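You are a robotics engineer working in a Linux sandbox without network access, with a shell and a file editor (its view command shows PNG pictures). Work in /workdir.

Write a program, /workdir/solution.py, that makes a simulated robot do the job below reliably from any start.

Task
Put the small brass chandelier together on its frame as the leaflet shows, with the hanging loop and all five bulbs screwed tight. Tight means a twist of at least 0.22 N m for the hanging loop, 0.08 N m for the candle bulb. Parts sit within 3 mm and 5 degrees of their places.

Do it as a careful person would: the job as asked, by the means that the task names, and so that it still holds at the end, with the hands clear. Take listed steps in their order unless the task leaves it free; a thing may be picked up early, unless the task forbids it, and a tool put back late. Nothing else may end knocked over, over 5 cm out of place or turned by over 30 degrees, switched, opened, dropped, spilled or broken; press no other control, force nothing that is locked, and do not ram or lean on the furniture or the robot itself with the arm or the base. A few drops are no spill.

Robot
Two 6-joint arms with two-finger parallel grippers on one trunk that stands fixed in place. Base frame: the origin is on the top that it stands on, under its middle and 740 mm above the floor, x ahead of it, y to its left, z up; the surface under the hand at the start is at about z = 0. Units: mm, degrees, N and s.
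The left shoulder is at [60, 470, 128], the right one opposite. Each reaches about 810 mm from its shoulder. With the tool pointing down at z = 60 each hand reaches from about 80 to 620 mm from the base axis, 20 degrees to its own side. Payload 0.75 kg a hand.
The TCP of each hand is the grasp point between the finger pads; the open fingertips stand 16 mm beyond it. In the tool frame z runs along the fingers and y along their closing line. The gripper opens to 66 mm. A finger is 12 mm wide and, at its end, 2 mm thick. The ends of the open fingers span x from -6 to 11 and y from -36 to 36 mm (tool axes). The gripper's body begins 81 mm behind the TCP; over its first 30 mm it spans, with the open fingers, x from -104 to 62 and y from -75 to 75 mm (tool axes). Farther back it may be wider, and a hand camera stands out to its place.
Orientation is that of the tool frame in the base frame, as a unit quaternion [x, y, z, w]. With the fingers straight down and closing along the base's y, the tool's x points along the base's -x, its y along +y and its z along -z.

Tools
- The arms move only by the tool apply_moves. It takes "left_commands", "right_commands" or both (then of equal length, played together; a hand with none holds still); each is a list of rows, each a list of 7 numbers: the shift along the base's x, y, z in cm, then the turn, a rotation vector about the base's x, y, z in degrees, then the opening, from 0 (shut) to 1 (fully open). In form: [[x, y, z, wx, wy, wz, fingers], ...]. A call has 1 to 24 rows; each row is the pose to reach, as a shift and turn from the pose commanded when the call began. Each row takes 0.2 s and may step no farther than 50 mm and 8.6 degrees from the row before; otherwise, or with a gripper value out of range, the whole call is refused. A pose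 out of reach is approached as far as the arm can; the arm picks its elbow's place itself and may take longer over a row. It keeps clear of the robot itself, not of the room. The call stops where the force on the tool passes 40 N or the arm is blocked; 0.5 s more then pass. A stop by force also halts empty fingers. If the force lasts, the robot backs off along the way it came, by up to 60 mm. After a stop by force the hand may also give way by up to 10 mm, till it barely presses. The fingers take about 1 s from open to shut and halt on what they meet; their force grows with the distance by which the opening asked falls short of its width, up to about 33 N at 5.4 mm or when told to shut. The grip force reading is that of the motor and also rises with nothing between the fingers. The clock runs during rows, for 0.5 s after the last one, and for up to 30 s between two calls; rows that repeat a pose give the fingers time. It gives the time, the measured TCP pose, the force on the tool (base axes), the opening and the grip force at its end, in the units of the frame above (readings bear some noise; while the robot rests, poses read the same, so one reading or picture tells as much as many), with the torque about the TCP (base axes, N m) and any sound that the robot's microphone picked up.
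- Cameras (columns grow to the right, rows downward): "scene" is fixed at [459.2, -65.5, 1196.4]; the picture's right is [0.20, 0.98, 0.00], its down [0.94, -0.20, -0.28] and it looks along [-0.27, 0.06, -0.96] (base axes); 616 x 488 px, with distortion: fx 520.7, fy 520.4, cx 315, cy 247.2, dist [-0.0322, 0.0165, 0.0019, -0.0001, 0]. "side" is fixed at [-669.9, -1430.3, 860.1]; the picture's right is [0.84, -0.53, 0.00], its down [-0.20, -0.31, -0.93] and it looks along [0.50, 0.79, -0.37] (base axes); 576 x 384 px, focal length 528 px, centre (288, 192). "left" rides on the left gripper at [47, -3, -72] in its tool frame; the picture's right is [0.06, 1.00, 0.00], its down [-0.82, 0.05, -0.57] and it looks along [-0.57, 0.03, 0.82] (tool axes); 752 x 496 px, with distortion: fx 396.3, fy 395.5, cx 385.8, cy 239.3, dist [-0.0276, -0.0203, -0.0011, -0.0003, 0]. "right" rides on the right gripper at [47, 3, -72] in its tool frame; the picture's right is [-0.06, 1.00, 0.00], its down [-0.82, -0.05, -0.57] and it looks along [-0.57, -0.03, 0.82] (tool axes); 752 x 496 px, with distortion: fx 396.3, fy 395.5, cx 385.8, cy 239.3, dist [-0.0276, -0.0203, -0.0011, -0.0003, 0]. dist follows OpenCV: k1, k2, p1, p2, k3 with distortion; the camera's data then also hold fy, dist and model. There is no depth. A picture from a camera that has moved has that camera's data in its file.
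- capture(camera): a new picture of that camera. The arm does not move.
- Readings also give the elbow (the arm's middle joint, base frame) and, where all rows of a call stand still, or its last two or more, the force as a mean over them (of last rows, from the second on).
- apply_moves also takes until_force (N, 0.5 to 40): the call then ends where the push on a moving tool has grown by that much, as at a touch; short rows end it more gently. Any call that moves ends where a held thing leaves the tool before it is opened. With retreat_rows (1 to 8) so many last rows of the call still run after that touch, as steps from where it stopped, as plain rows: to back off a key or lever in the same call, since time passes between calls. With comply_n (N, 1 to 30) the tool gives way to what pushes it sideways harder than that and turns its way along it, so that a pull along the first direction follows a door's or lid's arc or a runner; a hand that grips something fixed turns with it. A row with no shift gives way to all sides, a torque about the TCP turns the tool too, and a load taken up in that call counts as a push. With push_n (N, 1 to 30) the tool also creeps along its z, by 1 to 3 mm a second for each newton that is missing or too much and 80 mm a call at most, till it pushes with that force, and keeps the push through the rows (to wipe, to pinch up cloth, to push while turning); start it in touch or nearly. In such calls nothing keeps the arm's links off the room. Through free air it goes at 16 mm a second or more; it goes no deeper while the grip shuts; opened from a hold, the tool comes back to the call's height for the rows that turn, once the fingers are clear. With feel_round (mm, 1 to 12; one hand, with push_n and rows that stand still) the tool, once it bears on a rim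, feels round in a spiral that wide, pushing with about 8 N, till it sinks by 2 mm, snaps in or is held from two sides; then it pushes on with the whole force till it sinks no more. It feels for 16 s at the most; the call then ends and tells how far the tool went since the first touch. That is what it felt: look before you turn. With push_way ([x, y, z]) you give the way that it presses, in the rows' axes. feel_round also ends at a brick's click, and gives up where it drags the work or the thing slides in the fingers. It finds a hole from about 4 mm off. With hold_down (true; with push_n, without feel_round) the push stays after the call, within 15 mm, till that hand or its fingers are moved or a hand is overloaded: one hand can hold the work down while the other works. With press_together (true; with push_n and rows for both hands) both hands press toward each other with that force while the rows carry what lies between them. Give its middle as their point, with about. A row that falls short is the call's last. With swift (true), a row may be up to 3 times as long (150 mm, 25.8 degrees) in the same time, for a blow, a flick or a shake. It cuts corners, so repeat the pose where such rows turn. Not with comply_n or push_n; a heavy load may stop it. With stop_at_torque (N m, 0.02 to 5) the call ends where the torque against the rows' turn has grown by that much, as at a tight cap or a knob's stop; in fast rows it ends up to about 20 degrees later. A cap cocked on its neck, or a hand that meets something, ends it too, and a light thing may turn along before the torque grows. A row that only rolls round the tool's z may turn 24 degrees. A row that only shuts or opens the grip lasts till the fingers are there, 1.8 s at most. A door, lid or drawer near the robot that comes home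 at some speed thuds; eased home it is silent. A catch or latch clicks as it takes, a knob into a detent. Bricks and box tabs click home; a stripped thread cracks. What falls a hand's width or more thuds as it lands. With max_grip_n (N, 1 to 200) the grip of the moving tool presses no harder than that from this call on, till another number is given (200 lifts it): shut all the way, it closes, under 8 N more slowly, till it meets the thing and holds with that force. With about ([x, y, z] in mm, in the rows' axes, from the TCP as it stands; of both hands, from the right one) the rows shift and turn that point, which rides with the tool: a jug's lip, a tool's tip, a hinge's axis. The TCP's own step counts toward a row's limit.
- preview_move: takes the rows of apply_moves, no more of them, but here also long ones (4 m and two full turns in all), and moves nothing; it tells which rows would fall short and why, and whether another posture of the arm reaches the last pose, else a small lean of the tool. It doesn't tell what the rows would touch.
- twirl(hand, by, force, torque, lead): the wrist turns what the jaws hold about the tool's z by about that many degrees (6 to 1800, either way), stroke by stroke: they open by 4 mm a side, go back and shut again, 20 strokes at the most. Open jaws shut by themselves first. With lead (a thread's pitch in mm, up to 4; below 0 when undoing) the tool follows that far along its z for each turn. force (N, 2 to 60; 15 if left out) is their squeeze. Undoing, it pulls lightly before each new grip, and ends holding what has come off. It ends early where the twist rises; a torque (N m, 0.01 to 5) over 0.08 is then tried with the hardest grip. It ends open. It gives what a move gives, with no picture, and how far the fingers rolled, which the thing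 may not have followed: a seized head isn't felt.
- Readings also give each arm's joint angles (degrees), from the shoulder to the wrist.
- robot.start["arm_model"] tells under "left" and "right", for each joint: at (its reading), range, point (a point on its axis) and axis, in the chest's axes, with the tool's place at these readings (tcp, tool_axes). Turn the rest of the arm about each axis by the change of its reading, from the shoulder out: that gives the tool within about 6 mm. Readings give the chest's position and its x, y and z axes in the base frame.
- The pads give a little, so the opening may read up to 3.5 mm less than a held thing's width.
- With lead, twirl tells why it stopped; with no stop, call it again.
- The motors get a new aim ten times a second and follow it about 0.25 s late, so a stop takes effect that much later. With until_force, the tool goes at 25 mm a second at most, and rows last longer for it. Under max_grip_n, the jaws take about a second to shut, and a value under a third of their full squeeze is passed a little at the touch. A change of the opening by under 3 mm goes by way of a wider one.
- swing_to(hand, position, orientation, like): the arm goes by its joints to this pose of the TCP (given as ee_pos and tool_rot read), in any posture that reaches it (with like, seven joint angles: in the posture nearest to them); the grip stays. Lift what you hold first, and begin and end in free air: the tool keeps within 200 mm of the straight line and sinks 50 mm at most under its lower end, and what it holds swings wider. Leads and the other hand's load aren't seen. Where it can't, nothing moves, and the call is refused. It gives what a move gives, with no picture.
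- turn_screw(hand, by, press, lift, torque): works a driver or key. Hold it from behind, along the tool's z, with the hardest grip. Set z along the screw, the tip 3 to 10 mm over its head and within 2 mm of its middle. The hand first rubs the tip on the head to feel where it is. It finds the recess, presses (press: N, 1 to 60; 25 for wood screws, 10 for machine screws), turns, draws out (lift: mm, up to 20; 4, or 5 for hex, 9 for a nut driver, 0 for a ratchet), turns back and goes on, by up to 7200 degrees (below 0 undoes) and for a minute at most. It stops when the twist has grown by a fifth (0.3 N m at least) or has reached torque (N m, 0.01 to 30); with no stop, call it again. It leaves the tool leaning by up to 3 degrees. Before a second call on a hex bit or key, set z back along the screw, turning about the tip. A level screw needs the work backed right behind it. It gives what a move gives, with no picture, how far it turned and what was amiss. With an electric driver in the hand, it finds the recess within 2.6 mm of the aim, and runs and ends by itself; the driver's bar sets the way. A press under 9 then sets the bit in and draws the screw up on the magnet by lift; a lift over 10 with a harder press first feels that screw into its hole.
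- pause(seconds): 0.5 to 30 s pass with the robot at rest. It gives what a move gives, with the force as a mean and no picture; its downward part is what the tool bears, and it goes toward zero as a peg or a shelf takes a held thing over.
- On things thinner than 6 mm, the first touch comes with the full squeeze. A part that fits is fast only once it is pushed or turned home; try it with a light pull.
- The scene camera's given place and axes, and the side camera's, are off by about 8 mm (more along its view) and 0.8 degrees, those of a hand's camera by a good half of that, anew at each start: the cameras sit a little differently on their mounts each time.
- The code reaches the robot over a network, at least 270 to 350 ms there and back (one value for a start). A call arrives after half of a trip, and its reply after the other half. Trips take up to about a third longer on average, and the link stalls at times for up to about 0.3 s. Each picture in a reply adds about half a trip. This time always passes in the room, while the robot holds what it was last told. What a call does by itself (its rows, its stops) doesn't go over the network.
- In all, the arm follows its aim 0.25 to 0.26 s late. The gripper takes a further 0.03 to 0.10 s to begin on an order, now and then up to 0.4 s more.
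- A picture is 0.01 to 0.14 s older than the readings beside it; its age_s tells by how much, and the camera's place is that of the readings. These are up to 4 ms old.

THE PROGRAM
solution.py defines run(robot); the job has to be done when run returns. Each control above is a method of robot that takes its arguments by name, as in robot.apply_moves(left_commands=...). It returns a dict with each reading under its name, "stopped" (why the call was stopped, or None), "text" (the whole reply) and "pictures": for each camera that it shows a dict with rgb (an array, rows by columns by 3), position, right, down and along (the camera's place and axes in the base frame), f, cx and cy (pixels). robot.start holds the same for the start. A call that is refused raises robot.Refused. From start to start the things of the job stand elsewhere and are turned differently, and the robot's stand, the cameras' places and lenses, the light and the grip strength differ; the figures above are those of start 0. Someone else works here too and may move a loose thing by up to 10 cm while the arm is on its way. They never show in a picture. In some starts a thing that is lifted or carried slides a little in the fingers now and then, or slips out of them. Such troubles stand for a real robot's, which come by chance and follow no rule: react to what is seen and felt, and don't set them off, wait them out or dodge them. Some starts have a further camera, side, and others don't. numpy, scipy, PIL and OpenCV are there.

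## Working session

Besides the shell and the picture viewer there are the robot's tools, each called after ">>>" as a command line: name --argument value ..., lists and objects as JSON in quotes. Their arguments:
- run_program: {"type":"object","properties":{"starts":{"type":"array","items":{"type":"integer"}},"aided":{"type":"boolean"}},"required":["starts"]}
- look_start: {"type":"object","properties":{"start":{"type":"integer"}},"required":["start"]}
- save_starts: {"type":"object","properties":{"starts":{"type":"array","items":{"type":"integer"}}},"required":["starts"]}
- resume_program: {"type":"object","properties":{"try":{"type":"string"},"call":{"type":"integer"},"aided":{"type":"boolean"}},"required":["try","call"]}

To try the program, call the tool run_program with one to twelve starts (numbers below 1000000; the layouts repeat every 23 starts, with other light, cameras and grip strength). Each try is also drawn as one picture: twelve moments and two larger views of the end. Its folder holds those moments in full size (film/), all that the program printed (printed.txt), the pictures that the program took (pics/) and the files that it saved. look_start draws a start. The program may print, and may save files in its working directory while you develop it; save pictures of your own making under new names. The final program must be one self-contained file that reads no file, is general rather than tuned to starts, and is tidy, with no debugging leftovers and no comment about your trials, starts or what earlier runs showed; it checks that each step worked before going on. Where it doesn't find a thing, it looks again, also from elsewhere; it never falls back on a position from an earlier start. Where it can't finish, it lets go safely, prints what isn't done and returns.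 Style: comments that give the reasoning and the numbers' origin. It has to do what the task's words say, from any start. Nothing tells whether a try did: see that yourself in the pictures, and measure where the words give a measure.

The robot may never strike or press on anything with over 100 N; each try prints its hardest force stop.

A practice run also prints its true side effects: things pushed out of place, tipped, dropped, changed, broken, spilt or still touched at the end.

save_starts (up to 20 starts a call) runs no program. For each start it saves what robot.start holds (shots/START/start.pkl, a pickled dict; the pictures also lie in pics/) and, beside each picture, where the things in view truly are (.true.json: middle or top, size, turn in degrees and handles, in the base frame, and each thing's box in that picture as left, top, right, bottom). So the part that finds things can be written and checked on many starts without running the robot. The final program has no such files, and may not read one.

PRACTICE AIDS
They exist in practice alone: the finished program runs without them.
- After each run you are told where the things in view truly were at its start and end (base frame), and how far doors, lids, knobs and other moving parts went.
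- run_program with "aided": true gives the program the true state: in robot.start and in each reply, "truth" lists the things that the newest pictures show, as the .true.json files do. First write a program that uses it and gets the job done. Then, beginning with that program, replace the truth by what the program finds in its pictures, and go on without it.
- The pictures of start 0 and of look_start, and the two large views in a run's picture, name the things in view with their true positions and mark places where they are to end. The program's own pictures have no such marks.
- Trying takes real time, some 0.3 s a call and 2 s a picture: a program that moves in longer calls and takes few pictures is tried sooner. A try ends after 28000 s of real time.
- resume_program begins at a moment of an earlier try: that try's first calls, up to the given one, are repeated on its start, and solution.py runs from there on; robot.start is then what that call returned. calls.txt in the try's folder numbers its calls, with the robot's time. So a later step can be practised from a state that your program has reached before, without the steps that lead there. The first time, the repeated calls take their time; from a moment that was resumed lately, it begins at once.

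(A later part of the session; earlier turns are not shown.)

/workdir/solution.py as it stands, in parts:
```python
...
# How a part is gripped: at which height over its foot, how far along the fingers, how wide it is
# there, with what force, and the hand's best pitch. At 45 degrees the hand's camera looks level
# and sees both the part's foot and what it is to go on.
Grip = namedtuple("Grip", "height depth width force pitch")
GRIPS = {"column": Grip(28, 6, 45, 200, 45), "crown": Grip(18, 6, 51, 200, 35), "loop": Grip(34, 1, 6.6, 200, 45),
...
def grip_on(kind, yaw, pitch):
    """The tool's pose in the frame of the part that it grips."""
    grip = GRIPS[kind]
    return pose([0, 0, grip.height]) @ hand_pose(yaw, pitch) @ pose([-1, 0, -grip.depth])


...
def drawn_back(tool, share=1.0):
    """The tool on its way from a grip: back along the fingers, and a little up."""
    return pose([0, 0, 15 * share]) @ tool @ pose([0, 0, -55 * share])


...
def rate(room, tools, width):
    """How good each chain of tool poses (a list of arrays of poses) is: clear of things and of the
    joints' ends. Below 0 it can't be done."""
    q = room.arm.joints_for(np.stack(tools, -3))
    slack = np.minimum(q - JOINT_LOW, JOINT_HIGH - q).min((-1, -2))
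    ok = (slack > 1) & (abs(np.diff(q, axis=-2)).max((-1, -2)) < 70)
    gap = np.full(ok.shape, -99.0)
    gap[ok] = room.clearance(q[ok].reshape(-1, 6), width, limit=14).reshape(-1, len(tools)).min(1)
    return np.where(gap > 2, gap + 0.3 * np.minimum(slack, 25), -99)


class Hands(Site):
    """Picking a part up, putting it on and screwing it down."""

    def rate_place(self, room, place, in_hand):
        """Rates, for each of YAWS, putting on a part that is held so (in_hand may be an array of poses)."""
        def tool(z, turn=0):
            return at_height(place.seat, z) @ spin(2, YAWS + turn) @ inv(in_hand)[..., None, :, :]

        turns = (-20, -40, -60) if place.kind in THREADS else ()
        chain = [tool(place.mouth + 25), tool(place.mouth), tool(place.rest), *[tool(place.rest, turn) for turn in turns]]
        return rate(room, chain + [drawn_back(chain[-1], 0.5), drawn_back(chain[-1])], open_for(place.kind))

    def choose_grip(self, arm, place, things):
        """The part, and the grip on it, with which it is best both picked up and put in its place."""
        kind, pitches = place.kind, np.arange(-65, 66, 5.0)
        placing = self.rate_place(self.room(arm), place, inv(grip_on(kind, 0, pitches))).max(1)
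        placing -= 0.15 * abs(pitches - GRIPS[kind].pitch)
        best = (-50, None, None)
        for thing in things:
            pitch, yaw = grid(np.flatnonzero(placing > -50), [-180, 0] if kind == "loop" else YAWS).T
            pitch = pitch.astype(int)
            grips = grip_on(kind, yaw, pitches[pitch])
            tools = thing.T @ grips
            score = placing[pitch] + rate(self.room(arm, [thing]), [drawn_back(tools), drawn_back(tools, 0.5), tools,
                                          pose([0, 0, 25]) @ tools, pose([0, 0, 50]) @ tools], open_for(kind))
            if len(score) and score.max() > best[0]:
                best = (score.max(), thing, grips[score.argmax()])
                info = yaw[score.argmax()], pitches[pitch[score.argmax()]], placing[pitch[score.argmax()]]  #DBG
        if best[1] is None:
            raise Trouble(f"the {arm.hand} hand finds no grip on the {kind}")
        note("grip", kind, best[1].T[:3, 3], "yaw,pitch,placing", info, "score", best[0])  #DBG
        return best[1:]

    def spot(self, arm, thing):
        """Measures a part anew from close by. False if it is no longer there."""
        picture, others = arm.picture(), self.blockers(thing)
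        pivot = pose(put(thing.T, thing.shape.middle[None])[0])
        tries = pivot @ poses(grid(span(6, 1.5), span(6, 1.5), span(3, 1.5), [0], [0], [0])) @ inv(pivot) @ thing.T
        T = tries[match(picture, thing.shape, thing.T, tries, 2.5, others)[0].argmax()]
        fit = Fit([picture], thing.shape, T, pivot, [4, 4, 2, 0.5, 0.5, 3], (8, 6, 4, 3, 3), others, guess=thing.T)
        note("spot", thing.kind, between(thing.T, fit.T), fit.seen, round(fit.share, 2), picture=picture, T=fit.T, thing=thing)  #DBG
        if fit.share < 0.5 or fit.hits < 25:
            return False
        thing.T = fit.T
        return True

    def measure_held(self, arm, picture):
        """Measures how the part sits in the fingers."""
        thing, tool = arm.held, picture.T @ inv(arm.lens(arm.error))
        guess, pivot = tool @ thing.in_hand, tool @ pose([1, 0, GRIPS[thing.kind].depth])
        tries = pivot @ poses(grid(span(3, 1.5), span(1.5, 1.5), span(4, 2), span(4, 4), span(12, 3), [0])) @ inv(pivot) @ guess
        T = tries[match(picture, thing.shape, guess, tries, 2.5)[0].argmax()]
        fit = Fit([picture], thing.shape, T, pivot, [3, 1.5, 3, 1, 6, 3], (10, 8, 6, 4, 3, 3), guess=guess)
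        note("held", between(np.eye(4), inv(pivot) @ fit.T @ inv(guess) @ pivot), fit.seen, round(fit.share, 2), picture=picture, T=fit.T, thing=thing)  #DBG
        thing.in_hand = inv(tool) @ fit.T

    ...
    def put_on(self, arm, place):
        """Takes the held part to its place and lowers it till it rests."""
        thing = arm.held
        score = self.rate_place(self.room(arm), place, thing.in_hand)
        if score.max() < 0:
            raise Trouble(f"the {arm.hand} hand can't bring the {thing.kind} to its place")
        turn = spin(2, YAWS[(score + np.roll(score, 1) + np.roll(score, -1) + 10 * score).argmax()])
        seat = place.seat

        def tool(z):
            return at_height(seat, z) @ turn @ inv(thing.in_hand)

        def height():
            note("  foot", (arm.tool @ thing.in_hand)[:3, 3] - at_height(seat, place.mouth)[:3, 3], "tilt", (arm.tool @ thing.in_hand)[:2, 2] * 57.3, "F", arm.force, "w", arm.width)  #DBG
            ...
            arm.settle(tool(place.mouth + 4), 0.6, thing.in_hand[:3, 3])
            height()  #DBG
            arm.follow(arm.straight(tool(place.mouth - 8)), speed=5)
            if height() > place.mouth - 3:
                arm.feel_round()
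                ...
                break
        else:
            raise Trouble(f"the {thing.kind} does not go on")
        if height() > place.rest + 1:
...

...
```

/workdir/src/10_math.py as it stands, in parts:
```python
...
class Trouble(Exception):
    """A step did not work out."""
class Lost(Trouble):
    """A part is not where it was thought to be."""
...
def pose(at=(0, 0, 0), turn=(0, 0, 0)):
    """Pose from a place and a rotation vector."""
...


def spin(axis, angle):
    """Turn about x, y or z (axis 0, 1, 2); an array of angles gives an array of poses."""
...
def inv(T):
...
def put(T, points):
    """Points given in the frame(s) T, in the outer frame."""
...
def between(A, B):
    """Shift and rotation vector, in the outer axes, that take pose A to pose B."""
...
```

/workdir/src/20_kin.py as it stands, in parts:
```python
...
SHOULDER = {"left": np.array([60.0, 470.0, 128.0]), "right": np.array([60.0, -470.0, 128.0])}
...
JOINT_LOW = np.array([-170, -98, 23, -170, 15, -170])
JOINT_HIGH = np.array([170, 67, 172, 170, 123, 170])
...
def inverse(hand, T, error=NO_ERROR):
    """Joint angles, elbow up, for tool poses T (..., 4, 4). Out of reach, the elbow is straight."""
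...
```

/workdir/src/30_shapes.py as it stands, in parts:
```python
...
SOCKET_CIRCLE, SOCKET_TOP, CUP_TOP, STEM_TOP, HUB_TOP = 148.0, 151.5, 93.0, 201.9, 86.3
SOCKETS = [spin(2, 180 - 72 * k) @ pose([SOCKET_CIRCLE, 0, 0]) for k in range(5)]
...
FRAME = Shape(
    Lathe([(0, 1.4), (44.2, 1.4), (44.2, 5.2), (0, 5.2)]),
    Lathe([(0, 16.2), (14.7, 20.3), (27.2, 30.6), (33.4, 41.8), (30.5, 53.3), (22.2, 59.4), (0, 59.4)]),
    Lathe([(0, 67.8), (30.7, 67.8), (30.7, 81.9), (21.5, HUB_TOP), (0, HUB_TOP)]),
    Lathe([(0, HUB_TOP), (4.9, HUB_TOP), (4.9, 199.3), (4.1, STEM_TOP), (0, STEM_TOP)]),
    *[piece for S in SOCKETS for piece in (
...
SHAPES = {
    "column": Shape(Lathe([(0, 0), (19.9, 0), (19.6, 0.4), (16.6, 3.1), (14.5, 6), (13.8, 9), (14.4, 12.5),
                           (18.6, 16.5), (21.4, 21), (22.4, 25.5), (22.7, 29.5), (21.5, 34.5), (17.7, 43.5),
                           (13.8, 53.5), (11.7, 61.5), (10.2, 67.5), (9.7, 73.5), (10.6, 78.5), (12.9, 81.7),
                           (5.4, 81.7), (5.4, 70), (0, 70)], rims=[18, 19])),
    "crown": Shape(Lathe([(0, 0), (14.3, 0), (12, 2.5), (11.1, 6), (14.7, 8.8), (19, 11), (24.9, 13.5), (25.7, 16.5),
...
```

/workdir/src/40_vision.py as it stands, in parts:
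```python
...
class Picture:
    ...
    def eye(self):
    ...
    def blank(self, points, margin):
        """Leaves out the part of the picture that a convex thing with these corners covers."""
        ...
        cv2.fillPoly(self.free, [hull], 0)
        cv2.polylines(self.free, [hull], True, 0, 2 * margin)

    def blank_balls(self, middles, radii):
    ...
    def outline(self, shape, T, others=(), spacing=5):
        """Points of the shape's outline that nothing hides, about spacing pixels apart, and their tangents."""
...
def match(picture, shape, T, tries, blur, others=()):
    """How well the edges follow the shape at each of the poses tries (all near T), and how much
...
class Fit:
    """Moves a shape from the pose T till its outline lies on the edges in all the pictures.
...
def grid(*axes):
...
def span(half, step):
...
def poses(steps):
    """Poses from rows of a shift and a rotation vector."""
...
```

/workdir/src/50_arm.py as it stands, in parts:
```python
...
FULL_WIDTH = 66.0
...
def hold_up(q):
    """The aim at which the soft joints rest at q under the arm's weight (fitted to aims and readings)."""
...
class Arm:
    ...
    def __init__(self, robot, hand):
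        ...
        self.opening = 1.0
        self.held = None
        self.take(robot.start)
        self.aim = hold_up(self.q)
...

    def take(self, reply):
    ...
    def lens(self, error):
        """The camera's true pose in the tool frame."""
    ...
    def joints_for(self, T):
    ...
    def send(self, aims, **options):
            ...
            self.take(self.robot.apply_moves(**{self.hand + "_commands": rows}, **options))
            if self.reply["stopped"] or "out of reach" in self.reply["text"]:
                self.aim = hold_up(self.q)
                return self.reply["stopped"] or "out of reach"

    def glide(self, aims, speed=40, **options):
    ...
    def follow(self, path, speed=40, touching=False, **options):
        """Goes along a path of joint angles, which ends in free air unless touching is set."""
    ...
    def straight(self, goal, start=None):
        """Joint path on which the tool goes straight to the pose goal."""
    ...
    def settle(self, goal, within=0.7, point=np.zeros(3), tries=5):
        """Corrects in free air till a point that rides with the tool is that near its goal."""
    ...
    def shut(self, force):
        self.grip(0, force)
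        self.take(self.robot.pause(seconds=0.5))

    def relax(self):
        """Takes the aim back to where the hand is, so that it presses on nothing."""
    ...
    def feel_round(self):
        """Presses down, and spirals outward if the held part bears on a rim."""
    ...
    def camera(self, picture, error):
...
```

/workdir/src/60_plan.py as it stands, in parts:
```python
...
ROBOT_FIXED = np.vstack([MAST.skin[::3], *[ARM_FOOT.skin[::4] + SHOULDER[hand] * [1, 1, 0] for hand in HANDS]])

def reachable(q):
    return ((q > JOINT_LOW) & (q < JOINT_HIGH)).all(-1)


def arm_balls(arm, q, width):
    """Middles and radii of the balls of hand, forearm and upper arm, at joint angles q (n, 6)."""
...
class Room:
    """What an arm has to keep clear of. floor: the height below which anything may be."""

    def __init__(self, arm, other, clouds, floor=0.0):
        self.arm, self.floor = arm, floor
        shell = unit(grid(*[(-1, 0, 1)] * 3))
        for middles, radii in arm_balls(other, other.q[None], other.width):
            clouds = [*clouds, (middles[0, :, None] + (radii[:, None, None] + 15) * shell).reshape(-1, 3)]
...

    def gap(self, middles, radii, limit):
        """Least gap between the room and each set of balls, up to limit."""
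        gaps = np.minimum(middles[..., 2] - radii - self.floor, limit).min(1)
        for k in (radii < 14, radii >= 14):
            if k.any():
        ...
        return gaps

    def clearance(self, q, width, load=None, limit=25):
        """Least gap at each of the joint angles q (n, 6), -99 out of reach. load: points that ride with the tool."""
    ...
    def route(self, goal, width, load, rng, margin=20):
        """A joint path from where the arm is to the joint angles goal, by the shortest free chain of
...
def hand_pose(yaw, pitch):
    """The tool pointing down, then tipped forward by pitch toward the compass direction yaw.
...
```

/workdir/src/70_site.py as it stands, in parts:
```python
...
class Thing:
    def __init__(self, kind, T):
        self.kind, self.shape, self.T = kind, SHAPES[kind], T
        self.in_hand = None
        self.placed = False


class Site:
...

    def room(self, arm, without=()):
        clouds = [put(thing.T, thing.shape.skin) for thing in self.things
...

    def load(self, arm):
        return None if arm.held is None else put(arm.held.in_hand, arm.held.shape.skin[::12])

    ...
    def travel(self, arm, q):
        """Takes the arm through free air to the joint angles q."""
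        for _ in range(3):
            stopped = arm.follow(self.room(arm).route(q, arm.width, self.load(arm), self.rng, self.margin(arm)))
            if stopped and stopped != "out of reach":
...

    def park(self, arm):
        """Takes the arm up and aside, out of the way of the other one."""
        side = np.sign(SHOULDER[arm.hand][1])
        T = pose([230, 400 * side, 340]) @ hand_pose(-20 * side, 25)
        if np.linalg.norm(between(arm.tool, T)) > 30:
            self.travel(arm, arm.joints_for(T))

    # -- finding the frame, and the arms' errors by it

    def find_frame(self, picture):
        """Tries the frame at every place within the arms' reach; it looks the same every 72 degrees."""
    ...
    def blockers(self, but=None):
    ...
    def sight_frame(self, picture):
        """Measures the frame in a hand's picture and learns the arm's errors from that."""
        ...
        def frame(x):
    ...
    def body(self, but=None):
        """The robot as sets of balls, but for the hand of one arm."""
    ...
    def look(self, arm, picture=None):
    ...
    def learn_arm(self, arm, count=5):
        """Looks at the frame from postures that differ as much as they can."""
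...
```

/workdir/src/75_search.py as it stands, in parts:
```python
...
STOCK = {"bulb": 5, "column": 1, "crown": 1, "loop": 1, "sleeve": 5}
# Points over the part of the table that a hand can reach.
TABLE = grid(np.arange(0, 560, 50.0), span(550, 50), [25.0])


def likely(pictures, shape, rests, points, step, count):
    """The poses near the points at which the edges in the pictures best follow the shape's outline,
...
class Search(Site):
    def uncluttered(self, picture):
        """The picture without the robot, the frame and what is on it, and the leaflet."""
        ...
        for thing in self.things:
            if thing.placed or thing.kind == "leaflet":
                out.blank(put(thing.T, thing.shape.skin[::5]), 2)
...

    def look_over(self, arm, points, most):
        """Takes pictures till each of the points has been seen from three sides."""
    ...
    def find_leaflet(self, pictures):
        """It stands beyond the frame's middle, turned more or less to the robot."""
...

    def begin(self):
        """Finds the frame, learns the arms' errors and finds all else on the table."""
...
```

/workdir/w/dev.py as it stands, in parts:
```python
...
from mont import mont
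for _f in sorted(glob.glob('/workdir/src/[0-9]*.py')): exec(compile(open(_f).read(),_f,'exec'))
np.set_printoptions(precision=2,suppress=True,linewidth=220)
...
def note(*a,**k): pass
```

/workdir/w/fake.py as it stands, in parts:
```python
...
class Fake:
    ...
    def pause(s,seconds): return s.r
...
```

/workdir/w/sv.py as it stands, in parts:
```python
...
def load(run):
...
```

View /workdir/w/a.png

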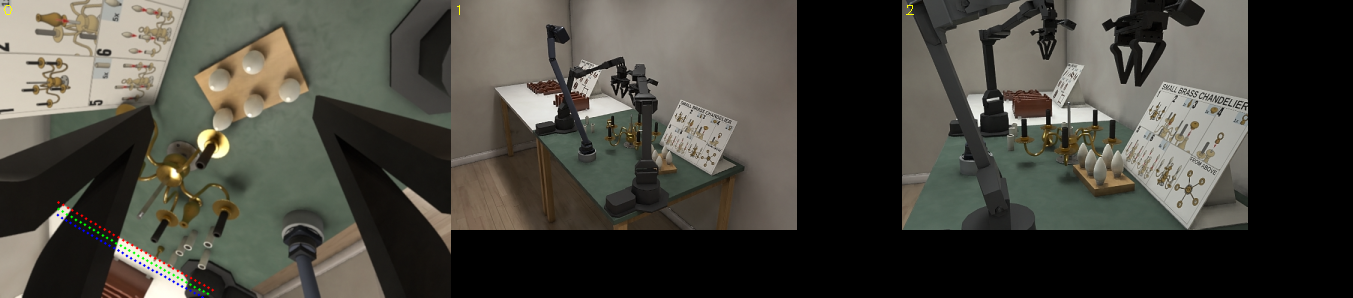

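```bash
cd /workdir; python3 - <<'EOF'
def sub(p,*pairs):
    p='/workdir/src/'+p; s=open(p).read()
    for a,b in pairs:
        assert a in s,(p,a); s=s.replace(a,b,1)
    open(p,'w').write(s)
def cut(p,a,b,new):
    p='/workdir/src/'+p; s=open(p).read(); i=s.index(a); j=s.index(b,i) if b else len(s); open(p,'w').write(s[:i]+new+s[j:])
sub('60_plan.py',('''    def __init__(self, arm, other, clouds, floor=0.0):''','''    def __init__(self, arm, other_balls, clouds, floor):'''),
 ('arm_balls(other, other.q[None], other.width):','other_balls:'),
 ('''        gaps = np.minimum(middles[..., 2] - radii - self.floor, limit).min(1)
''','''        x, y, z = np.moveaxis(middles, -1, 0)
        gaps = np.minimum(np.min([FAR_BOUND - x, SIDE_BOUND - abs(y), z - self.floor], 0) - radii, limit).min(1)
'''),
 ('''

def reachable''','''# The arms stay over the table: there is a wall behind it and other work beside it.
FAR_BOUND, SIDE_BOUND = 680.0, 700.0


def reachable'''))
cut('70_site.py','    def room(self','    def load(self','''    def parked(self, arm):
        """Joint angles that take the arm up and aside, out of the way of the other one."""
        side = np.sign(SHOULDER[arm.hand][1])
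        return inverse(arm.hand, pose([230, 400 * side, 340]) @ hand_pose(-20 * side, 25))

    def room(self, arm, without=None, other_q=None):
        """The arm's surroundings but for one thing, with the other arm parked or at other_q."""
        clouds = [put(thing.T, thing.shape.skin) for thing in self.things if thing not in (arm.held, without)]
        if self.frame is not None:
            clouds.append(put(self.frame, FRAME.skin))
        other = self.other(arm)
        other_q = self.parked(other) if other_q is None else other_q
        return Room(arm, arm_balls(other, other_q[None], other.width), clouds, self.floor)

''')
sub('70_site.py',('''            stopped = arm.follow(self.room(arm).route(q,''','''            room = self.room(arm, other_q=self.other(arm).q)
            stopped = arm.follow(room.route(q,'''),
 ('''        self.in_hand = None
        self.placed = False
''','''        self.in_hand = self.picked_from = self.place = None
'''))
cut('70_site.py','    def park(self','    # -- finding the frame','''    def park(self, arm):
        if abs(arm.q - self.parked(arm)).max() > 5:
            self.travel(arm, self.parked(arm))

''')
sub('50_arm.py',('''            if self.reply["stopped"] or "out of reach" in self.reply["text"]:
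                self.aim = hold_up(self.q)
                return self.reply["stopped"] or "out of reach"
''','''            stopped = self.reply["stopped"] or ("out of reach" if "out of reach" in self.reply["text"] else None)
            if stopped:
                self.aim = hold_up(self.q)
                self.wait(1)  # fingers that have lost their part need that long to show it
            if self.held and self.width < self.held_width / 2:
                thing, self.held = self.held, None
                thing.T = self.tool @ thing.in_hand
                raise Lost(thing)
            if stopped:
                return stopped

    def wait(self, seconds):
        self.take(self.robot.pause(seconds=seconds))
'''),('''        self.held = None
''','''        self.held = self.held_width = None
'''),('''        self.take(self.robot.pause(seconds=0.5))''','''        self.wait(0.5)'''))

sub('75_search.py',('thing.placed or','thing.place or'),
('''TABLE = grid(np.arange(0, 560, 50.0), span(550, 50), [25.0])
''','''TABLE = grid(np.arange(0, 560, 50.0), span(500, 50), [25.0])
TABLE = TABLE[cKDTree(ROBOT_FIXED[:, :2]).query(TABLE[:, :2])[0] > 10]


def tipped(kind, tilts, yaws):
    """Poses in which the part rests on the table, tipped by these angles and with its middle over the origin."""
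    shape, out = SHAPES[kind], []
    for T in spin(0, np.array(tilts, float)):
        x, y, _ = put(T, shape.middle[None])[0]
        out.extend(spin(2, yaws) @ pose([-x, -y, -put(T, shape.skin)[:, 2].min()]) @ T)
    return np.array(out)


HALF_TURN, FULL_TURN = np.arange(0, 180, 15.0), np.arange(0, 360, 15.0)
STANDING = {"bulb": pose([0, 0, 8])[None], "column": pose()[None], "crown": pose()[None],
            "loop": spin(2, HALF_TURN[::2]), "sleeve": pose()[None]}
# The tilts are those of the long sides of each part's convex outline.
LYING = {"bulb": tipped("bulb", [80], FULL_TURN), "column": tipped("column", [85, 101], FULL_TURN),
         "crown": tipped("crown", [55], FULL_TURN), "loop": tipped("loop", [101], FULL_TURN),
         "sleeve": tipped("sleeve", [90], HALF_TURN)}
'''))
cut('75_search.py','    def begin(self)',None,'''    def middle(self, thing):
        return put(thing.T, thing.shape.middle[None])[0]

    def missing(self):
        counts = {kind: count - sum(thing.kind == kind for thing in self.things) for kind, count in STOCK.items()}
        return {kind: count for kind, count in counts.items() if count > 0}

    def refit(self, pictures, thing):
        """Fits a thing that rests on the table; only one that lies may be tilted otherwise than thought."""
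        tilt = 0.3 if thing.T[2, 2] > 0.9 else 5
        return Fit(pictures, thing.shape, thing.T, pose(self.middle(thing)), [4, 4, 0.2 + tilt / 3, tilt, tilt, 15],
                   (6, 5, 4, 3), [(FRAME, self.frame), *self.blockers(thing)])

    def identify(self, pictures, points):
        """Forgets the loose things that the pictures no longer show, and seeks those that are missing."""
        for thing in [thing for thing in self.things if not thing.place and thing.kind != "leaflet"]:
            fit = self.refit(pictures, thing)
            if fit.seen > 60 and fit.share < 0.35:
                note("gone", thing.kind, thing.T[:3, 3], fit.seen, fit.share)  #DBG
                self.things.remove(thing)
        views = [self.uncluttered(picture) for picture in pictures]
        for rests in (STANDING, LYING):
            fits = []
            for kind, count in self.missing().items():
                for score, T in likely(views, SHAPES[kind], rests[kind], points, 3, STOCK[kind] + 3):
                    thing = Thing(kind, T)
                    fits.append((self.refit(pictures, thing), thing, score))
            for fit, thing, score in sorted(fits, key=lambda found: -found[0].share):
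                thing.T = fit.T
                # Two parts can't be nearer than their half widths allow.
                apart = all(np.linalg.norm(self.middle(thing) - self.middle(other)) > 22 for other in self.things
                            if other.kind in STOCK)
                if fit.share > 0.5 and fit.hits > 35 and score > 0.2 and apart and thing.kind in self.missing():
                    note("found", thing.kind, self.middle(thing), "up", thing.T[2, 2], "score", score, fit.seen, fit.share)  #DBG
                    self.things.append(thing)
                    for view in views:
                        view.blank(put(thing.T, thing.shape.skin[::5]), 0)
                elif apart and fit.share > 0.33:  #DBG
                    note("  not", thing.kind, self.middle(thing), "up", thing.T[2, 2], "score", score, fit.seen, fit.share)  #DBG
        bulbs = [thing.T[:3, 3] for thing in self.things if thing.kind == "bulb" and not thing.place and thing.T[2, 2] > 0.9]
        if bulbs and not any(thing.kind == "holder" for thing in self.things):
            for _, T in likely(views, SHAPES["holder"], spin(2, span(90, 6)), np.array(bulbs), 6, 1):
                fit = self.refit(pictures, Thing("holder", T))
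                note("holder", fit.T[:3, 3], fit.seen, fit.share)  #DBG
                if fit.share > 0.4:
                    self.things.append(Thing("holder", fit.T))

    def survey(self, near=None):
        """Looks for all missing parts, first near a point if one is given, then everywhere and from new sides."""
        pictures = []
        for reach in (150, 300, np.inf, np.inf) if near is not None else (np.inf,) * 3:
            points = TABLE if near is None else TABLE[np.linalg.norm((TABLE - near)[:, :2], axis=1) < reach]
            for arm in self.arms:
                self.park(arm)
            self.floor = SHAPES["bulb"].skin[:, 2].max() + 10  # the tallest loose part, in its holder
            for arm in self.arms:
                own = points[points[:, 1] * SHOULDER[arm.hand][1] >= 0]
                if len(own) > len(points) / 5:
                    pictures = pictures[-20:] + self.look_over(arm, own, 7)
                    self.park(arm)
            self.floor = 0.0
            for picture in pictures:
                picture.T = picture.arm.camera(picture, picture.arm.error)
            self.frame_fixed = True
            self.identify(pictures, points)
            if not self.missing():
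                return
        raise Trouble("not found: " + ", ".join(self.missing()))

    def begin(self):
        """Finds the frame, learns the arms' errors and finds all else on the table."""
        self.floor = SHAPES["leaflet"].skin[:, 2].max()  # nothing on the table is taller
        scene = Picture(self.robot.start["pictures"]["scene"])
        scene.robot = self.body()
        self.frame = self.first_frame = self.find_frame(scene)
        pictures = [self.look(arm, arm.view) for arm in self.arms]
        for arm in sorted(self.arms, key=lambda arm: -abs(arm.tool[1, 3])):
            self.park(arm)
        for arm in self.arms:
            pictures += self.learn_arm(arm)
            self.park(arm)
        for picture in pictures:
            picture.T = picture.arm.camera(picture, picture.arm.error)
        scene.T = self.frame @ inv(self.first_frame) @ scene.T
        note("frame", self.frame[:3, 3], [int(picture.sighted) for picture in pictures])  #DBG
        self.find_leaflet([scene] + pictures)
        self.survey()
''')
sub('40_vision.py',('''        cv2.polylines(self.free, [hull], True, 0, 2 * margin)
''','''        cv2.polylines(self.free, [hull], True, 0, 2 * margin + 1)
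        self.grains = {}
'''))
EOF
cat > src/80_hands.py <<'EOF'


# ---------------------------------------------------------- handling a part

# How a part is gripped: at which height over its foot, how far along the fingers, how wide it is
# there, with what force, and the hand's best pitch. At 45 degrees the hand's camera looks level
# and sees both the part's foot and what it is to go on.
Grip = namedtuple("Grip", "height depth width force pitch")
GRIPS = {"column": Grip(28, 6, 45, 200, 45), "crown": Grip(18, 6, 51, 200, 35), "loop": Grip(34, 1, 6.6, 200, 45),
         "sleeve": Grip(40, 6, 24, 20, 45), "bulb": Grip(46, 6, 34, 15, 20)}
# How a part is screwed: the thread's lead, the hand's pitches to choose from, the grip, the twist
# that counts as tight, and the opening on the way back. The twist is twice the one asked for,
# since the joints' friction shows in its reading; the grip lets the fingers slip soon beyond it.
Thread = namedtuple("Thread", "lead pitches force twist opening")
THREADS = {"loop": Thread(1.5, (45, 50, 55), 20, 0.45, 66), "bulb": Thread(2.54, (0, 10, 20, 30, 45), 12, 0.2, 56)}
YAWS = np.arange(-180, 180, 7.5)
FIRST_TURN, LAST_TURN = 60, 15  # to start a thread, and to try whether it is tight


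class Place:
    """Where a part goes: its pose when it is home, and the heights of its foot when it meets the
    stem or socket and when it will sink no farther without being turned."""

    def __init__(self, name, kind, seat, mouth, rest):
        self.name, self.kind, self.seat, self.mouth, self.rest = name, kind, seat, mouth, rest
        self.thing, self.done = None, False

    def at(self, z):
        return pose([0, 0, z - self.seat[2, 3]]) @ self.seat


def grip_on(kind, yaw, pitch, shallower=0):
    """The tool's pose in the frame of the part that it grips."""
    grip = GRIPS[kind]
    return pose([0, 0, grip.height]) @ hand_pose(yaw, pitch) @ pose([-1, 0, -grip.depth - shallower])


def open_for(kind):
    return min(FULL_WIDTH, max(GRIPS[kind].width, 24) + 22)


def drawn_back(tool, share=1.0):
    """The tool on its way from a grip: back along the fingers, and a little up."""
    return pose([0, 0, 15 * share]) @ tool @ pose([0, 0, -55 * share])


def rate(room, tools, width):
    """How good each chain of tool poses (a list of arrays of poses) is: clear of things and of the
    joints' ends. Below 0 it can't be done."""
    q = room.arm.joints_for(np.stack(tools, -3))
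    slack = np.minimum(q - JOINT_LOW, JOINT_HIGH - q).min((-1, -2))
    ok = (slack > 1) & (abs(np.diff(q, axis=-2)).max((-1, -2)) < 70)
    gap = np.full(ok.shape, -99.0)
    gap[ok] = room.clearance(q[ok].reshape(-1, 6), width, limit=14).reshape(-1, len(tools)).min(1)
    return np.where(gap > 2, gap + 0.3 * np.minimum(slack, 25), -99)


class Hands(Search):
    """Picking a part up, putting it on and screwing it down."""

    # -- picking up

    def rate_place(self, arm, place, in_hand):
        """Rates, for each of YAWS, putting on a part that is held so (in_hand may be an array of poses)."""
        def tool(z, turn=0):
            return place.at(z) @ spin(2, YAWS - turn) @ inv(in_hand)[..., None, :, :]

        turns = np.linspace(0, FIRST_TURN, 4) if place.kind in THREADS else [0]
        chain = [tool(place.mouth + 25), tool(place.mouth), *[tool(place.rest, turn) for turn in turns]]
        return rate(self.room(arm), chain + [drawn_back(chain[-1], 0.5), drawn_back(chain[-1])], open_for(place.kind))

    def choose_grip(self, place):
        """The arm, part and grip with which a part is best both picked up and put in this place."""
        kind, pitches, best = place.kind, span(65, 5.0), (-50, None)
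        for arm in self.arms:
            placing = self.rate_place(arm, place, inv(grip_on(kind, 0, pitches))).max(1) - 0.15 * abs(pitches - GRIPS[kind].pitch)
            k, yaw = grid(np.flatnonzero(placing > -50), [-180, 0] if kind == "loop" else YAWS).T
            k = k.astype(int)
            for thing in [thing for thing in self.things if thing.kind == kind and not thing.place and len(k)]:
                lying = thing.T[2, 2] < 0.9
                # The fingertips would meet the table beside a part that lies; a sleeve goes on either way up.
                grips = grip_on(kind, yaw, pitches[k], 5 if lying else 0)
                flip = pose(thing.shape.middle) @ spin(0, 180) @ pose(-thing.shape.middle)
                for T in [thing.T, thing.T @ flip] if lying and kind == "sleeve" else [thing.T]:
                    tools = T @ grips
                    score = placing[k] + rate(self.room(arm, thing), [drawn_back(tools), drawn_back(tools, 0.5), tools,
                                              pose([0, 0, 25]) @ tools, pose([0, 0, 50]) @ tools], open_for(kind))
                    if score.max() > best[0]:
                        best = (score.max(), arm, thing, T, grips[score.argmax()])
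                        info = yaw[score.argmax()], pitches[k[score.argmax()]], placing[k[score.argmax()]]  #DBG
        if best[1] is None:
            raise Trouble(f"neither hand finds a grip on the {kind}")
        _, arm, thing, thing.T, grip = best
        note("GRIP", place.name, arm.hand, thing.T[:3, 3], "yaw,pitch,placing", info, "score", best[0])  #DBG
        return arm, thing, grip

    def spot(self, arm, thing):
        """Measures a part anew from close by."""
        picture, others = arm.picture(), [(FRAME, self.frame), *self.blockers(thing)]
        pivot = pose(self.middle(thing))
        tries = pivot @ poses(grid(span(6, 1.5), span(6, 1.5), span(3, 1.5), [0], [0], [0])) @ inv(pivot) @ thing.T
        T = tries[match(picture, thing.shape, thing.T, tries, 2.5, others)[0].argmax()]
        fit = Fit([picture], thing.shape, T, pivot, [4, 4, 2, 1, 1, 5], (8, 6, 4, 3, 3), others, guess=thing.T)
        note(" spot", between(thing.T, fit.T), fit.seen, round(fit.share, 2), picture=picture, T=fit.T, thing=thing)  #DBG
        if fit.share < 0.45 or fit.hits < 25:
            raise Lost(thing)
        thing.T = fit.T

    def measure_held(self, arm, picture):
        """Measures how the part sits in the fingers."""
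        thing, tool = arm.held, picture.T @ inv(arm.lens(arm.error))
        guess, pivot = tool @ thing.in_hand, tool @ pose([1, 0, GRIPS[thing.kind].depth])
        tries = pivot @ poses(grid(span(3, 1.5), span(1.5, 1.5), span(4, 2), span(4, 4), span(12, 3), [0])) @ inv(pivot) @ guess
        T = tries[match(picture, thing.shape, guess, tries, 2.5)[0].argmax()]
        fit = Fit([picture], thing.shape, T, pivot, [3, 1.5, 3, 1, 6, 3], (10, 8, 6, 4, 3, 3), guess=guess)
        note(" held", between(np.eye(4), inv(pivot) @ fit.T @ inv(guess) @ pivot), fit.seen, round(fit.share, 2), picture=picture, T=fit.T, thing=thing)  #DBG
        thing.in_hand = inv(tool) @ fit.T

    def reach_for(self, arm, thing, tool, width):
        """Takes the open fingers round a part; tool() gives their pose from what is known of the part.
        It is looked at twice on the way, as someone may move it at any time."""
        self.park(self.other(arm))
        self.travel(arm, arm.joints_for(drawn_back(tool())))
        arm.grip(width)
        self.spot(arm, thing)
        arm.follow(arm.straight(tool()), speed=15)
        try:
            self.spot(arm, thing)
        except Lost:
            arm.follow(arm.straight(drawn_back(arm.tool)), speed=15)
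            raise
        arm.settle(tool(), 1.2)

    def pick(self, arm, thing, grip):
        kind = thing.kind
        self.reach_for(arm, thing, lambda: thing.T @ grip, open_for(kind))
        arm.shut(GRIPS[kind].force)
        note(" shut", arm.width, between(thing.T @ grip, arm.tool))  #DBG
        if not -4 < arm.width - GRIPS[kind].width < 3:
            self.let_go(arm, kind)
            raise Lost(thing)
        thing.in_hand, thing.picked_from = inv(arm.tool) @ thing.T, thing.T
        arm.held, arm.held_width = thing, arm.width
        arm.follow(arm.straight(pose([0, 0, 50]) @ arm.tool), speed=15)
        self.measure_held(arm, arm.picture())

    def let_go(self, arm, kind):
        arm.relax()
        arm.held = None
        arm.grip(open_for(kind))
        arm.follow(arm.straight(drawn_back(arm.tool)), speed=15)

    # -- putting on

    def put_on(self, arm, place):
        """Takes the held part to its place, lowers it till it rests, starts its thread if it has one, and lets go."""
        thing, seat = arm.held, place.seat
        score = self.rate_place(arm, place, thing.in_hand)
        if score.max() < 0:
            raise Trouble(f"the {arm.hand} hand can't bring the {thing.kind} to its place")
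        yaw = YAWS[(np.roll(score, 1) + 10 * score + np.roll(score, -1)).argmax()]

        def tool(z, turn=0):
            return pose([0, 0, z - place.seat[2, 3]]) @ seat @ spin(2, yaw - turn) @ inv(thing.in_hand)

        def height():
            return (arm.tool @ thing.in_hand)[2, 3] - seat[2, 3] + place.seat[2, 3]

        def tell(tag):  #DBG
            F = arm.tool @ thing.in_hand; note("  ", tag, np.r_[(F - seat)[:2, 3], height() - place.mouth], "tilt", F[:2, 2] * 57.3, "F", arm.force, "w", arm.width)  #DBG

        self.travel(arm, arm.joints_for(tool(place.mouth + 25)))
        for _ in range(5):
            arm.follow(arm.straight(tool(place.mouth + 14)), speed=10)
            picture = arm.picture()
            self.measure_held(arm, picture)
            self.sight_frame(picture)
            # What is left of the arm's errors at this very place shows as a small shift of the frame.
            fit = Fit([picture], FRAME, self.frame, place.at(place.mouth), [1, 1, 1, 0.3, 0.3, 0.3], (4, 3, 2), self.blockers())
            seat = fit.T @ inv(self.frame) @ place.seat
            note(" local", between(place.seat, seat), fit.seen, round(fit.share, 2), picture=picture, T=fit.T)  #DBG
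            arm.follow(arm.straight(tool(place.mouth + 5)), speed=10)
            arm.settle(tool(place.mouth + 4), 0.6, thing.in_hand[:3, 3])
            tell("over")  #DBG
            arm.follow(arm.straight(tool(place.mouth - 8)), speed=5, touching=True)
            tell("down")  #DBG
            if height() > place.mouth - 3:
                arm.feel_round()
                tell("felt")  #DBG
            if place.kind in THREADS:
                # Turned a little under light pressure, a part that has taken the thread resists a pull.
                arm.follow(arm.straight(tool(place.rest - 5)), speed=5, touching=True)
                arm.follow(arm.joints_for(tool(place.rest - 5, np.linspace(0, FIRST_TURN, 15))), touching=True)
                low = height()
                tell("turned")  #DBG
                arm.follow(arm.straight(tool(low + 10, FIRST_TURN)), speed=5, touching=True)
                tell("pulled")  #DBG
                if height() < low + 4:
                    break
            elif height() < place.mouth - 3:
                arm.follow(arm.straight(tool(place.rest - 4)), speed=10, touching=True)
                tell("home")  #DBG
                if height() < place.rest + 5:
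                    break
        else:
            raise Trouble(f"the {thing.kind} does not go on")
        thing.place, place.thing = place, thing
        thing.T = place.at(place.rest) @ spin(2, yaw - FIRST_TURN)
        self.let_go(arm, place.kind)

    # -- screwing

    def choose_stroke(self, place):
        """The arm that can give the part the longest clockwise turn: that angle, and the hand's yaw and pitch at its start."""
        best = (0, None)
        for arm in sorted(self.arms, key=lambda arm: -abs(arm.q - self.parked(arm)).max()):
            room = self.room(arm, place.thing)
            for pitch in THREADS[place.kind].pitches:
                low, high = (place.at(z) @ grip_on(place.kind, YAWS, pitch) for z in (place.seat[2, 3], place.rest))
                free = rate(room, [low, np.roll(high, 1, 0)], FULL_WIDTH) > 7
                starts = np.flatnonzero(rate(room, [high, drawn_back(high, 0.5), drawn_back(high)], FULL_WIDTH) > 0)
                for first in starts:
                    angle = 7.5 * np.argmin(np.r_[np.roll(free[::-1], first + 1), False])
                    # Another pitch or the other arm has to be clearly better.
                    if angle > best[0] + (0 if best[1] is arm and best[3] == pitch else 15):
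                        best = (angle, arm, YAWS[first], pitch)
        if best[0] < 3 * LAST_TURN:
            raise Trouble(f"neither hand has room to turn the {place.kind}")
        note(" stroke", best[0], best[1].hand, *best[2:])  #DBG
        return best

    def screw(self, place):
        """Turns the part stroke by stroke till it is tight."""
        thing, kind, thread = place.thing, place.kind, THREADS[place.kind]
        angle, arm, first, pitch = self.choose_stroke(place)
        last = first - angle + LAST_TURN

        def tool(yaw):
            return place.at(np.clip(thing.T[2, 3], place.seat[2, 3], place.rest)) @ grip_on(kind, yaw, pitch)

        def sweep(start, end, **options):
            return arm.follow(arm.joints_for(tool(np.linspace(start, end, int(abs(end - start) / 4) + 2)[1:])), **options)

        def yaw_of(T):
            """The yaw of a hand that closes along T's y."""
            x, y, _ = place.seat[:3, :3].T @ T[:3, 1]
            return (np.degrees(np.arctan2(-x, y)) - last + 20) % 360 + last - 20

        def tight(yaw):
            for turn in range(3, LAST_TURN + 1, 3):
                sweep(yaw, yaw - turn, touching=True)
                note("   try", turn, arm.moment * 100, arm.width, yaw_of(arm.tool) - yaw)  #DBG
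                if arm.moment[2] > thread.twist:
                    return True

        # The fingers take the loop's ring by its flat sides; shutting, they turn it the last few degrees.
        yaw = min(first, (yaw_of(thing.T) - last) % 180 + last) if kind == "loop" else first
        self.reach_for(arm, thing, lambda: tool(yaw), thread.opening)
        turns = (place.rest - place.seat[2, 3]) / thread.lead
        for _ in range(int(1.6 * turns * 360 / (first - last)) + 4):
            arm.shut(thread.force)
            note("  shut", arm.width, between(tool(yaw), arm.tool), arm.moment * 100)  #DBG
            if arm.width > GRIPS[kind].width + 3 and tight(yaw):
                break
            stopped = sweep(yaw, last, touching=True, stop_at_torque=0.6 * thread.twist)
            start, yaw = yaw, yaw_of(arm.tool)
            note("  swept", start, yaw, between(tool(yaw), arm.tool), arm.force, arm.moment * 100, arm.width)  #DBG
            if (stopped or arm.moment[2] > 0.6 * thread.twist) and tight(yaw):
                break
            thing.T = pose([0, 0, -thread.lead * (start - yaw) / 360]) @ thing.T
            arm.relax()
            arm.grip(thread.opening)
            sweep(yaw_of(arm.tool), first)
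            yaw = first
            arm.settle(tool(yaw), 2)
        else:
            self.let_go(arm, kind)
            raise Trouble(f"the {kind} does not get tight")
        thing.T = place.seat @ spin(2, yaw_of(arm.tool))
        self.let_go(arm, kind)
        return arm
EOF
cat > src/90_job.py <<'EOF'


# ----------------------------------------------------------------- the job

class Job(Hands):
    def places(self):
        """The leaflet's steps in their order. Of like parts, the one for the farthest socket goes
        first, so that the hand need not reach over those that are in."""
        def on_stem(name, kind, seat, rest):
            return Place(name, kind, self.frame @ pose([0, 0, seat]), STEM_TOP, rest)

        crown = HUB_TOP + SHAPES["column"].skin[:, 2].max()
        loop = crown + SHAPES["crown"].skin[:, 2].max()
        # The loop's thread takes hold 1 mm down the stem. A bulb sinks 6 mm and is then turned 7.5 mm deeper.
        places = [on_stem("column", "column", HUB_TOP, HUB_TOP), on_stem("crown", "crown", crown, crown),
                  on_stem("hanging loop", "loop", loop, STEM_TOP - 1)]
        for kind, seat, rest in (("sleeve", CUP_TOP, CUP_TOP), ("bulb", SOCKET_TOP - 13.5, SOCKET_TOP - 6)):
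            side = np.mean([thing.T[1, 3] for thing in self.things if thing.kind == kind])
            shoulder = SHOULDER["left" if side > 0 else "right"]
            sockets = sorted(self.frame @ np.array(SOCKETS), key=lambda T: -np.linalg.norm(T[:3, 3] - shoulder))
            places += [Place(f"{kind} {k + 1}", kind, T @ pose([0, 0, seat]), SOCKET_TOP, rest) for k, T in enumerate(sockets)]
        return places

    def try_step(self, place):
        arm = next((arm for arm in self.arms if arm.held), None)
        if place.thing is None:
            if arm is None:
                arm, thing, grip = self.choose_grip(place)
                self.pick(arm, thing, grip)
            self.put_on(arm, place)
        if place.kind in THREADS:
            arm = self.screw(place)
        self.spot(arm, place.thing)
        note("DONE", place.name, between(place.seat, place.thing.T))  #DBG
        place.thing.T = place.seat @ spin(2, between(place.seat, place.thing.T)[5])
        place.done = True

    def do_step(self, place):
        for _ in range(6):
            try:
                return self.try_step(place)
            except Lost as lost:
                print(f"{place.name}: {lost}; looking for it")
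                self.things.remove(lost.thing)
                place.thing = None
                for arm in self.arms:
                    arm.grip(FULL_WIDTH)
                self.survey(lost.thing.T[:3, 3])
            except Trouble as trouble:
                print(f"{place.name}: {trouble}; trying again")
        raise Trouble(f"the {place.name} could not be fitted")


def run(robot):
    job, places = Job(robot), []
    try:
        job.begin()
        places = job.places()
        for place in places:
            job.do_step(place)
        print("The chandelier is put together.")
    except Trouble as trouble:
        print(f"Stopped: {trouble}. Not done:", ", ".join(place.name for place in places if not place.done) or "all")
    for arm in job.arms:
        job.park(arm)
EOF
cat > /tmp/t3.py <<'EOF'
import sys; sys.path.insert(0,'/workdir/w')
from sv import *
import dev; dev.note=lambda *a,**k: print('  ',*[round(x,2) if isinstance(x,float) else x for x in a])
for run in sys.argv[1:]:
    s,P,TR=load(run); s.__class__=Job; t0=time.time(); s.identify(P[13:],TABLE); print(run,s.missing(),time.time()-t0); s.floor=0
    for pl in s.places():
        a,t,g=s.choose_grip(pl); t.place=pl; pl.thing=t; t.T=pl.seat
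        if pl.kind in THREADS: s.choose_stroke(pl)
EOF
OMP_NUM_THREADS=1 python3 /tmp/t3.py 024_start19 024_start9 | sed 's/np.float64//g' | cut -c1-150
```

```text
   found crown [422.64 357.41  11.6 ] up 1.0 score 0.58 142 0.97
   found bulb [ 217.49 -252.53   51.82] up 1.0 score 0.42 185 0.96
   found column [373.88 206.27  40.61] up 1.0 score 0.46 307 0.96
   found bulb [ 287.79 -363.9    51.86] up 1.0 score 0.45 170 0.95
   found bulb [ 252.63 -308.38   51.85] up 1.0 score 0.42 147 0.95
   found bulb [ 290.94 -245.43   51.71] up 1.0 score 0.45 223 0.95
   found sleeve [ 41.32 254.01  28.76] up 1.0 score 0.34 119 0.92
   found bulb [ 326.02 -300.96   51.83] up 1.0 score 0.44 264 0.89
   found sleeve [141.79 350.45  28.56] up 1.0 score 0.44 356 0.87
   found sleeve [183.57 299.03  28.71] up 1.0 score 0.43 204 0.87
   found loop [350.98 469.24  26.3 ] up 1.0 score 0.34 119 0.86
   found sleeve [177.86 176.22  28.68] up 1.0 score 0.39 269 0.83
   found sleeve [120.93 246.28  11.12] up 0.0 score 0.4 201 0.92
     not sleeve [ 472.84 -398.68   11.13] up 0.0 score 0.23 68 0.65
     not sleeve [ 353.42 -317.05   11.17] up 0.0 score 0.28 138 0.61
     not sleeve [ 472.11 -369.06   10.96] up -0.0 score 0.21 76 0.58
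     not sleeve [ 467.55 -239.88   12.48] up 0.01 score 0.2 89 0.57
     not sleeve [ 316.31 -258.24   11.52] up 0.01 score 0.2 103 0.53
     not sleeve [ 345.99 -343.88   13.38] up 0.0 score 0.26 144 0.47
     not sleeve [ 261.97 -207.54   11.66] up -0.0 score 0.21 182 0.42
   holder [ 280.68 -291.07   -0.08] 593 0.91
024_start19 {} 89.7159354686737
   GRIP column left [373.87 206.32  -0.24] yaw,pitch,placing ((-142.5), (45.0), (21.376268835713738)) score 42.88
   GRIP crown left [422.64 357.42  -0.03] yaw,pitch,placing ((-67.5), (35.0), (21.5)) score 35.55
   GRIP hanging loop left [350.94 469.25  -0.02] yaw,pitch,placing (np.int64(-180), (45.0), (20.99186754451329)) score 42.49
    stroke 172.5 left 15.0 45
   GRIP sleeve 1 left [177.85 176.22  -0.12] yaw,pitch,placing ((-22.5), (55.0), (19.56702089315459)) score 41.07
   GRIP sleeve 2 left [ 41.27 254.01  -0.04] yaw,pitch,placing ((-172.5), (45.0), (21.020332877018)) score 42.52
   GRIP sleeve 3 left [183.51 299.03  -0.09] yaw,pitch,placing ((-127.5), (45.0), (21.0585817510403)) score 42.4
   GRIP sleeve 4 left [141.76 350.48  -0.24] yaw,pitch,placing ((-142.5), (40.0), (20.32831173793967)) score 40.28
   GRIP sleeve 5 left [ 93.91 236.29  11.05] yaw,pitch,placing ((-90.0), (45.0), (21.08324278105465)) score 34.18
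   GRIP bulb 1 right [ 217.49 -252.52    7.97] yaw,pitch,placing ((-37.5), (50.0), (12.469563756052754)) score 33.97
    stroke 202.5 left -15.0 10
   GRIP bulb 2 right [ 287.8  -363.92    8.01] yaw,pitch,placing ((90.0), (45.0), (16.231925489878616)) score 37.73
    stroke 330.0 left 0.0 0
   GRIP bulb 3 right [ 252.64 -308.37    8.  ] yaw,pitch,placing ((-37.5), (20.0), (21.5)) score 43.0
    stroke 150.0 right 142.5 20
   GRIP bulb 4 right [ 290.93 -245.45    7.86] yaw,pitch,placing ((-82.5), (20.0), (21.5)) score 43.0
    stroke 322.5 right 52.5 0
   GRIP bulb 5 right [ 326.03 -300.98    7.98] yaw,pitch,placing ((-97.5), (20.0), (21.5)) score 43.0
    stroke 330.0 right -30.0 0
   found crown [472.71 246.01  11.51] up 1.0 score 0.55 127 0.97
   found bulb [ 316.22 -169.21   51.78] up 1.0 score 0.4 175 0.97
   found bulb [ 282.72 -225.75   51.74] up 1.0 score 0.49 297 0.95
   found column [260.15 144.41  40.58] up 1.0 score 0.48 288 0.93
   found loop [263.75 460.45  26.09] up 1.0 score 0.37 317 0.9
   found bulb [ 356.01 -231.58   51.84] up 1.0 score 0.47 272 0.9
   found sleeve [131.21 329.71  28.54] up 1.0 score 0.45 340 0.88
   found bulb [ 248.4  -282.71   51.86] up 1.0 score 0.43 246 0.88
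   found sleeve [214.74 323.86  28.67] up 1.0 score 0.41 209 0.88
   found sleeve [167.12 207.29  28.65] up 1.0 score 0.46 258 0.87
   found sleeve [206.51 271.34  28.65] up 1.0 score 0.4 209 0.86
   found sleeve [210.75 431.14  28.77] up 1.0 score 0.43 270 0.86
   found bulb [ 322.17 -288.16   51.83] up 1.0 score 0.4 266 0.81
   holder [ 310.72 -242.97   -0.28] 687 0.93
024_start9 {} 46.614983320236206
   GRIP column left [260.12 144.42  -0.27] yaw,pitch,placing ((0.0), (40.0), (20.507205859760543)) score 41.24
   GRIP crown left [472.71 246.01  -0.11] yaw,pitch,placing ((-75.0), (35.0), (21.5)) score 35.46
   GRIP hanging loop left [263.75 460.48  -0.22] yaw,pitch,placing (np.int64(-180), (40.0), (20.75)) score 42.25
    stroke 157.5 left 15.0 45
   GRIP sleeve 1 right [167.1  207.28  -0.15] yaw,pitch,placing ((60.0), (45.0), (21.049217143688807)) score 40.26
   GRIP sleeve 2 left [214.67 323.87  -0.13] yaw,pitch,placing ((-120.0), (45.0), (21.017513053687154)) score 42.52
   GRIP sleeve 3 left [206.45 271.33  -0.15] yaw,pitch,placing ((-142.5), (45.0), (21.058609002106593)) score 42.56
   GRIP sleeve 4 left [131.14 329.71  -0.26] yaw,pitch,placing ((15.0), (45.0), (21.09359105004225)) score 40.84
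   GRIP sleeve 5 left [210.78 431.14  -0.03] yaw,pitch,placing ((67.5), (45.0), (21.08334016493073)) score 40.46
   GRIP bulb 1 right [ 248.44 -282.72    8.01] yaw,pitch,placing ((-22.5), (55.0), (4.513283338489151)) score 26.01
    stroke 157.5 left -7.5 45
   GRIP bulb 2 right [ 282.62 -225.8     7.89] yaw,pitch,placing ((-15.0), (50.0), (15.30863877045266)) score 36.81
    stroke 330.0 left 7.5 0
   GRIP bulb 3 right [ 322.19 -288.16    7.98] yaw,pitch,placing ((-7.5), (25.0), (20.510393634836056)) score 42.01
    stroke 127.5 right 135.0 30
   GRIP bulb 4 right [ 356.01 -231.63    7.99] yaw,pitch,placing ((-82.5), (20.0), (21.5)) score 43.0
    stroke 330.0 left -90.0 0
   GRIP bulb 5 right [ 316.2  -169.23    7.93] yaw,pitch,placing ((105.0), (20.0), (21.5)) score 42.6
    stroke 330.0 right -30.0 0
```

```bash
cd /workdir; cat > w/ed.py <<'EOF'
def sub(p,*pairs):
    p='/workdir/src/'+p; s=open(p).read()
    for a,b in pairs:
        assert a in s,(p,a); s=s.replace(a,b,1)
    open(p,'w').write(s)
def cut(p,a,b,new):
    p='/workdir/src/'+p; s=open(p).read(); i=s.index(a); j=s.index(b,i) if b else len(s); open(p,'w').write(s[:i]+new+s[j:])
EOF
python3 - <<'EOF'
import sys; sys.path.insert(0,'/workdir/w')
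from ed import *
cut('75_search.py','    def identify(self','    def survey(self','''    def seek(self, pictures, views, rests, points):
        """Adds those of the missing parts that rest near the points in one of these ways."""
        fits = []
        for kind in self.missing():
            for score, T in likely(views, SHAPES[kind], rests[kind], points, 3, STOCK[kind] + 3):
                fits.append((self.refit(pictures, Thing(kind, T)), kind, score))
        for fit, kind, score in sorted(fits, key=lambda found: -found[0].share):
            thing = Thing(kind, fit.T)
            apart = all(np.linalg.norm(self.middle(thing) - self.middle(other)) > 22 for other in self.things
                        if other.kind in STOCK)
            # Of a true part's outline over four fifths lie on edges, of a chance likeness under two thirds.
            if fit.share > 0.66 and fit.hits > 35 and score > 0.22 and apart and kind in self.missing():
                note("found", kind, self.middle(thing), "up", thing.T[2, 2], "score", score, fit.seen, fit.share)  #DBG
                self.add(thing, views)
            elif apart and fit.share > 0.45:  #DBG
                note("  not", kind, self.middle(thing), "up", thing.T[2, 2], "score", score, fit.seen, fit.share)  #DBG

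    def add(self, thing, views):
        self.things.append(thing)
        for view in views:
            view.blank(put(thing.T, thing.shape.skin[::5]), 0)

    def identify(self, pictures, points):
        """Forgets the loose things that the pictures no longer show, and seeks those that are missing."""
        views = [self.uncluttered(picture) for picture in pictures]
        for thing in [thing for thing in self.things if not thing.place and thing.kind != "leaflet"]:
            fit = self.refit(pictures, thing)
            if fit.seen > 60 and fit.share < 0.45:
                note("gone", thing.kind, thing.T[:3, 3], fit.seen, fit.share)  #DBG
                self.things.remove(thing)
        self.seek(pictures, views, STANDING, points)
        bulbs = [thing.T[:3, 3] for thing in self.things if thing.kind == "bulb" and not thing.place and thing.T[2, 2] > 0.9]
        if bulbs and not any(thing.kind == "holder" for thing in self.things):
            for _, T in likely(views, SHAPES["holder"], spin(2, span(90, 6)), np.mean(bulbs, 0)[None], 8, 1):
                fit = self.refit(pictures, Thing("holder", T))
                note("holder", fit.T[:3, 3], fit.seen, fit.share)  #DBG
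                if fit.share > 0.5:
                    self.add(Thing("holder", fit.T), views)
        self.seek(pictures, views, LYING, points)

''')
EOF
python3 w/mk.py
```

```text
(no output)
```

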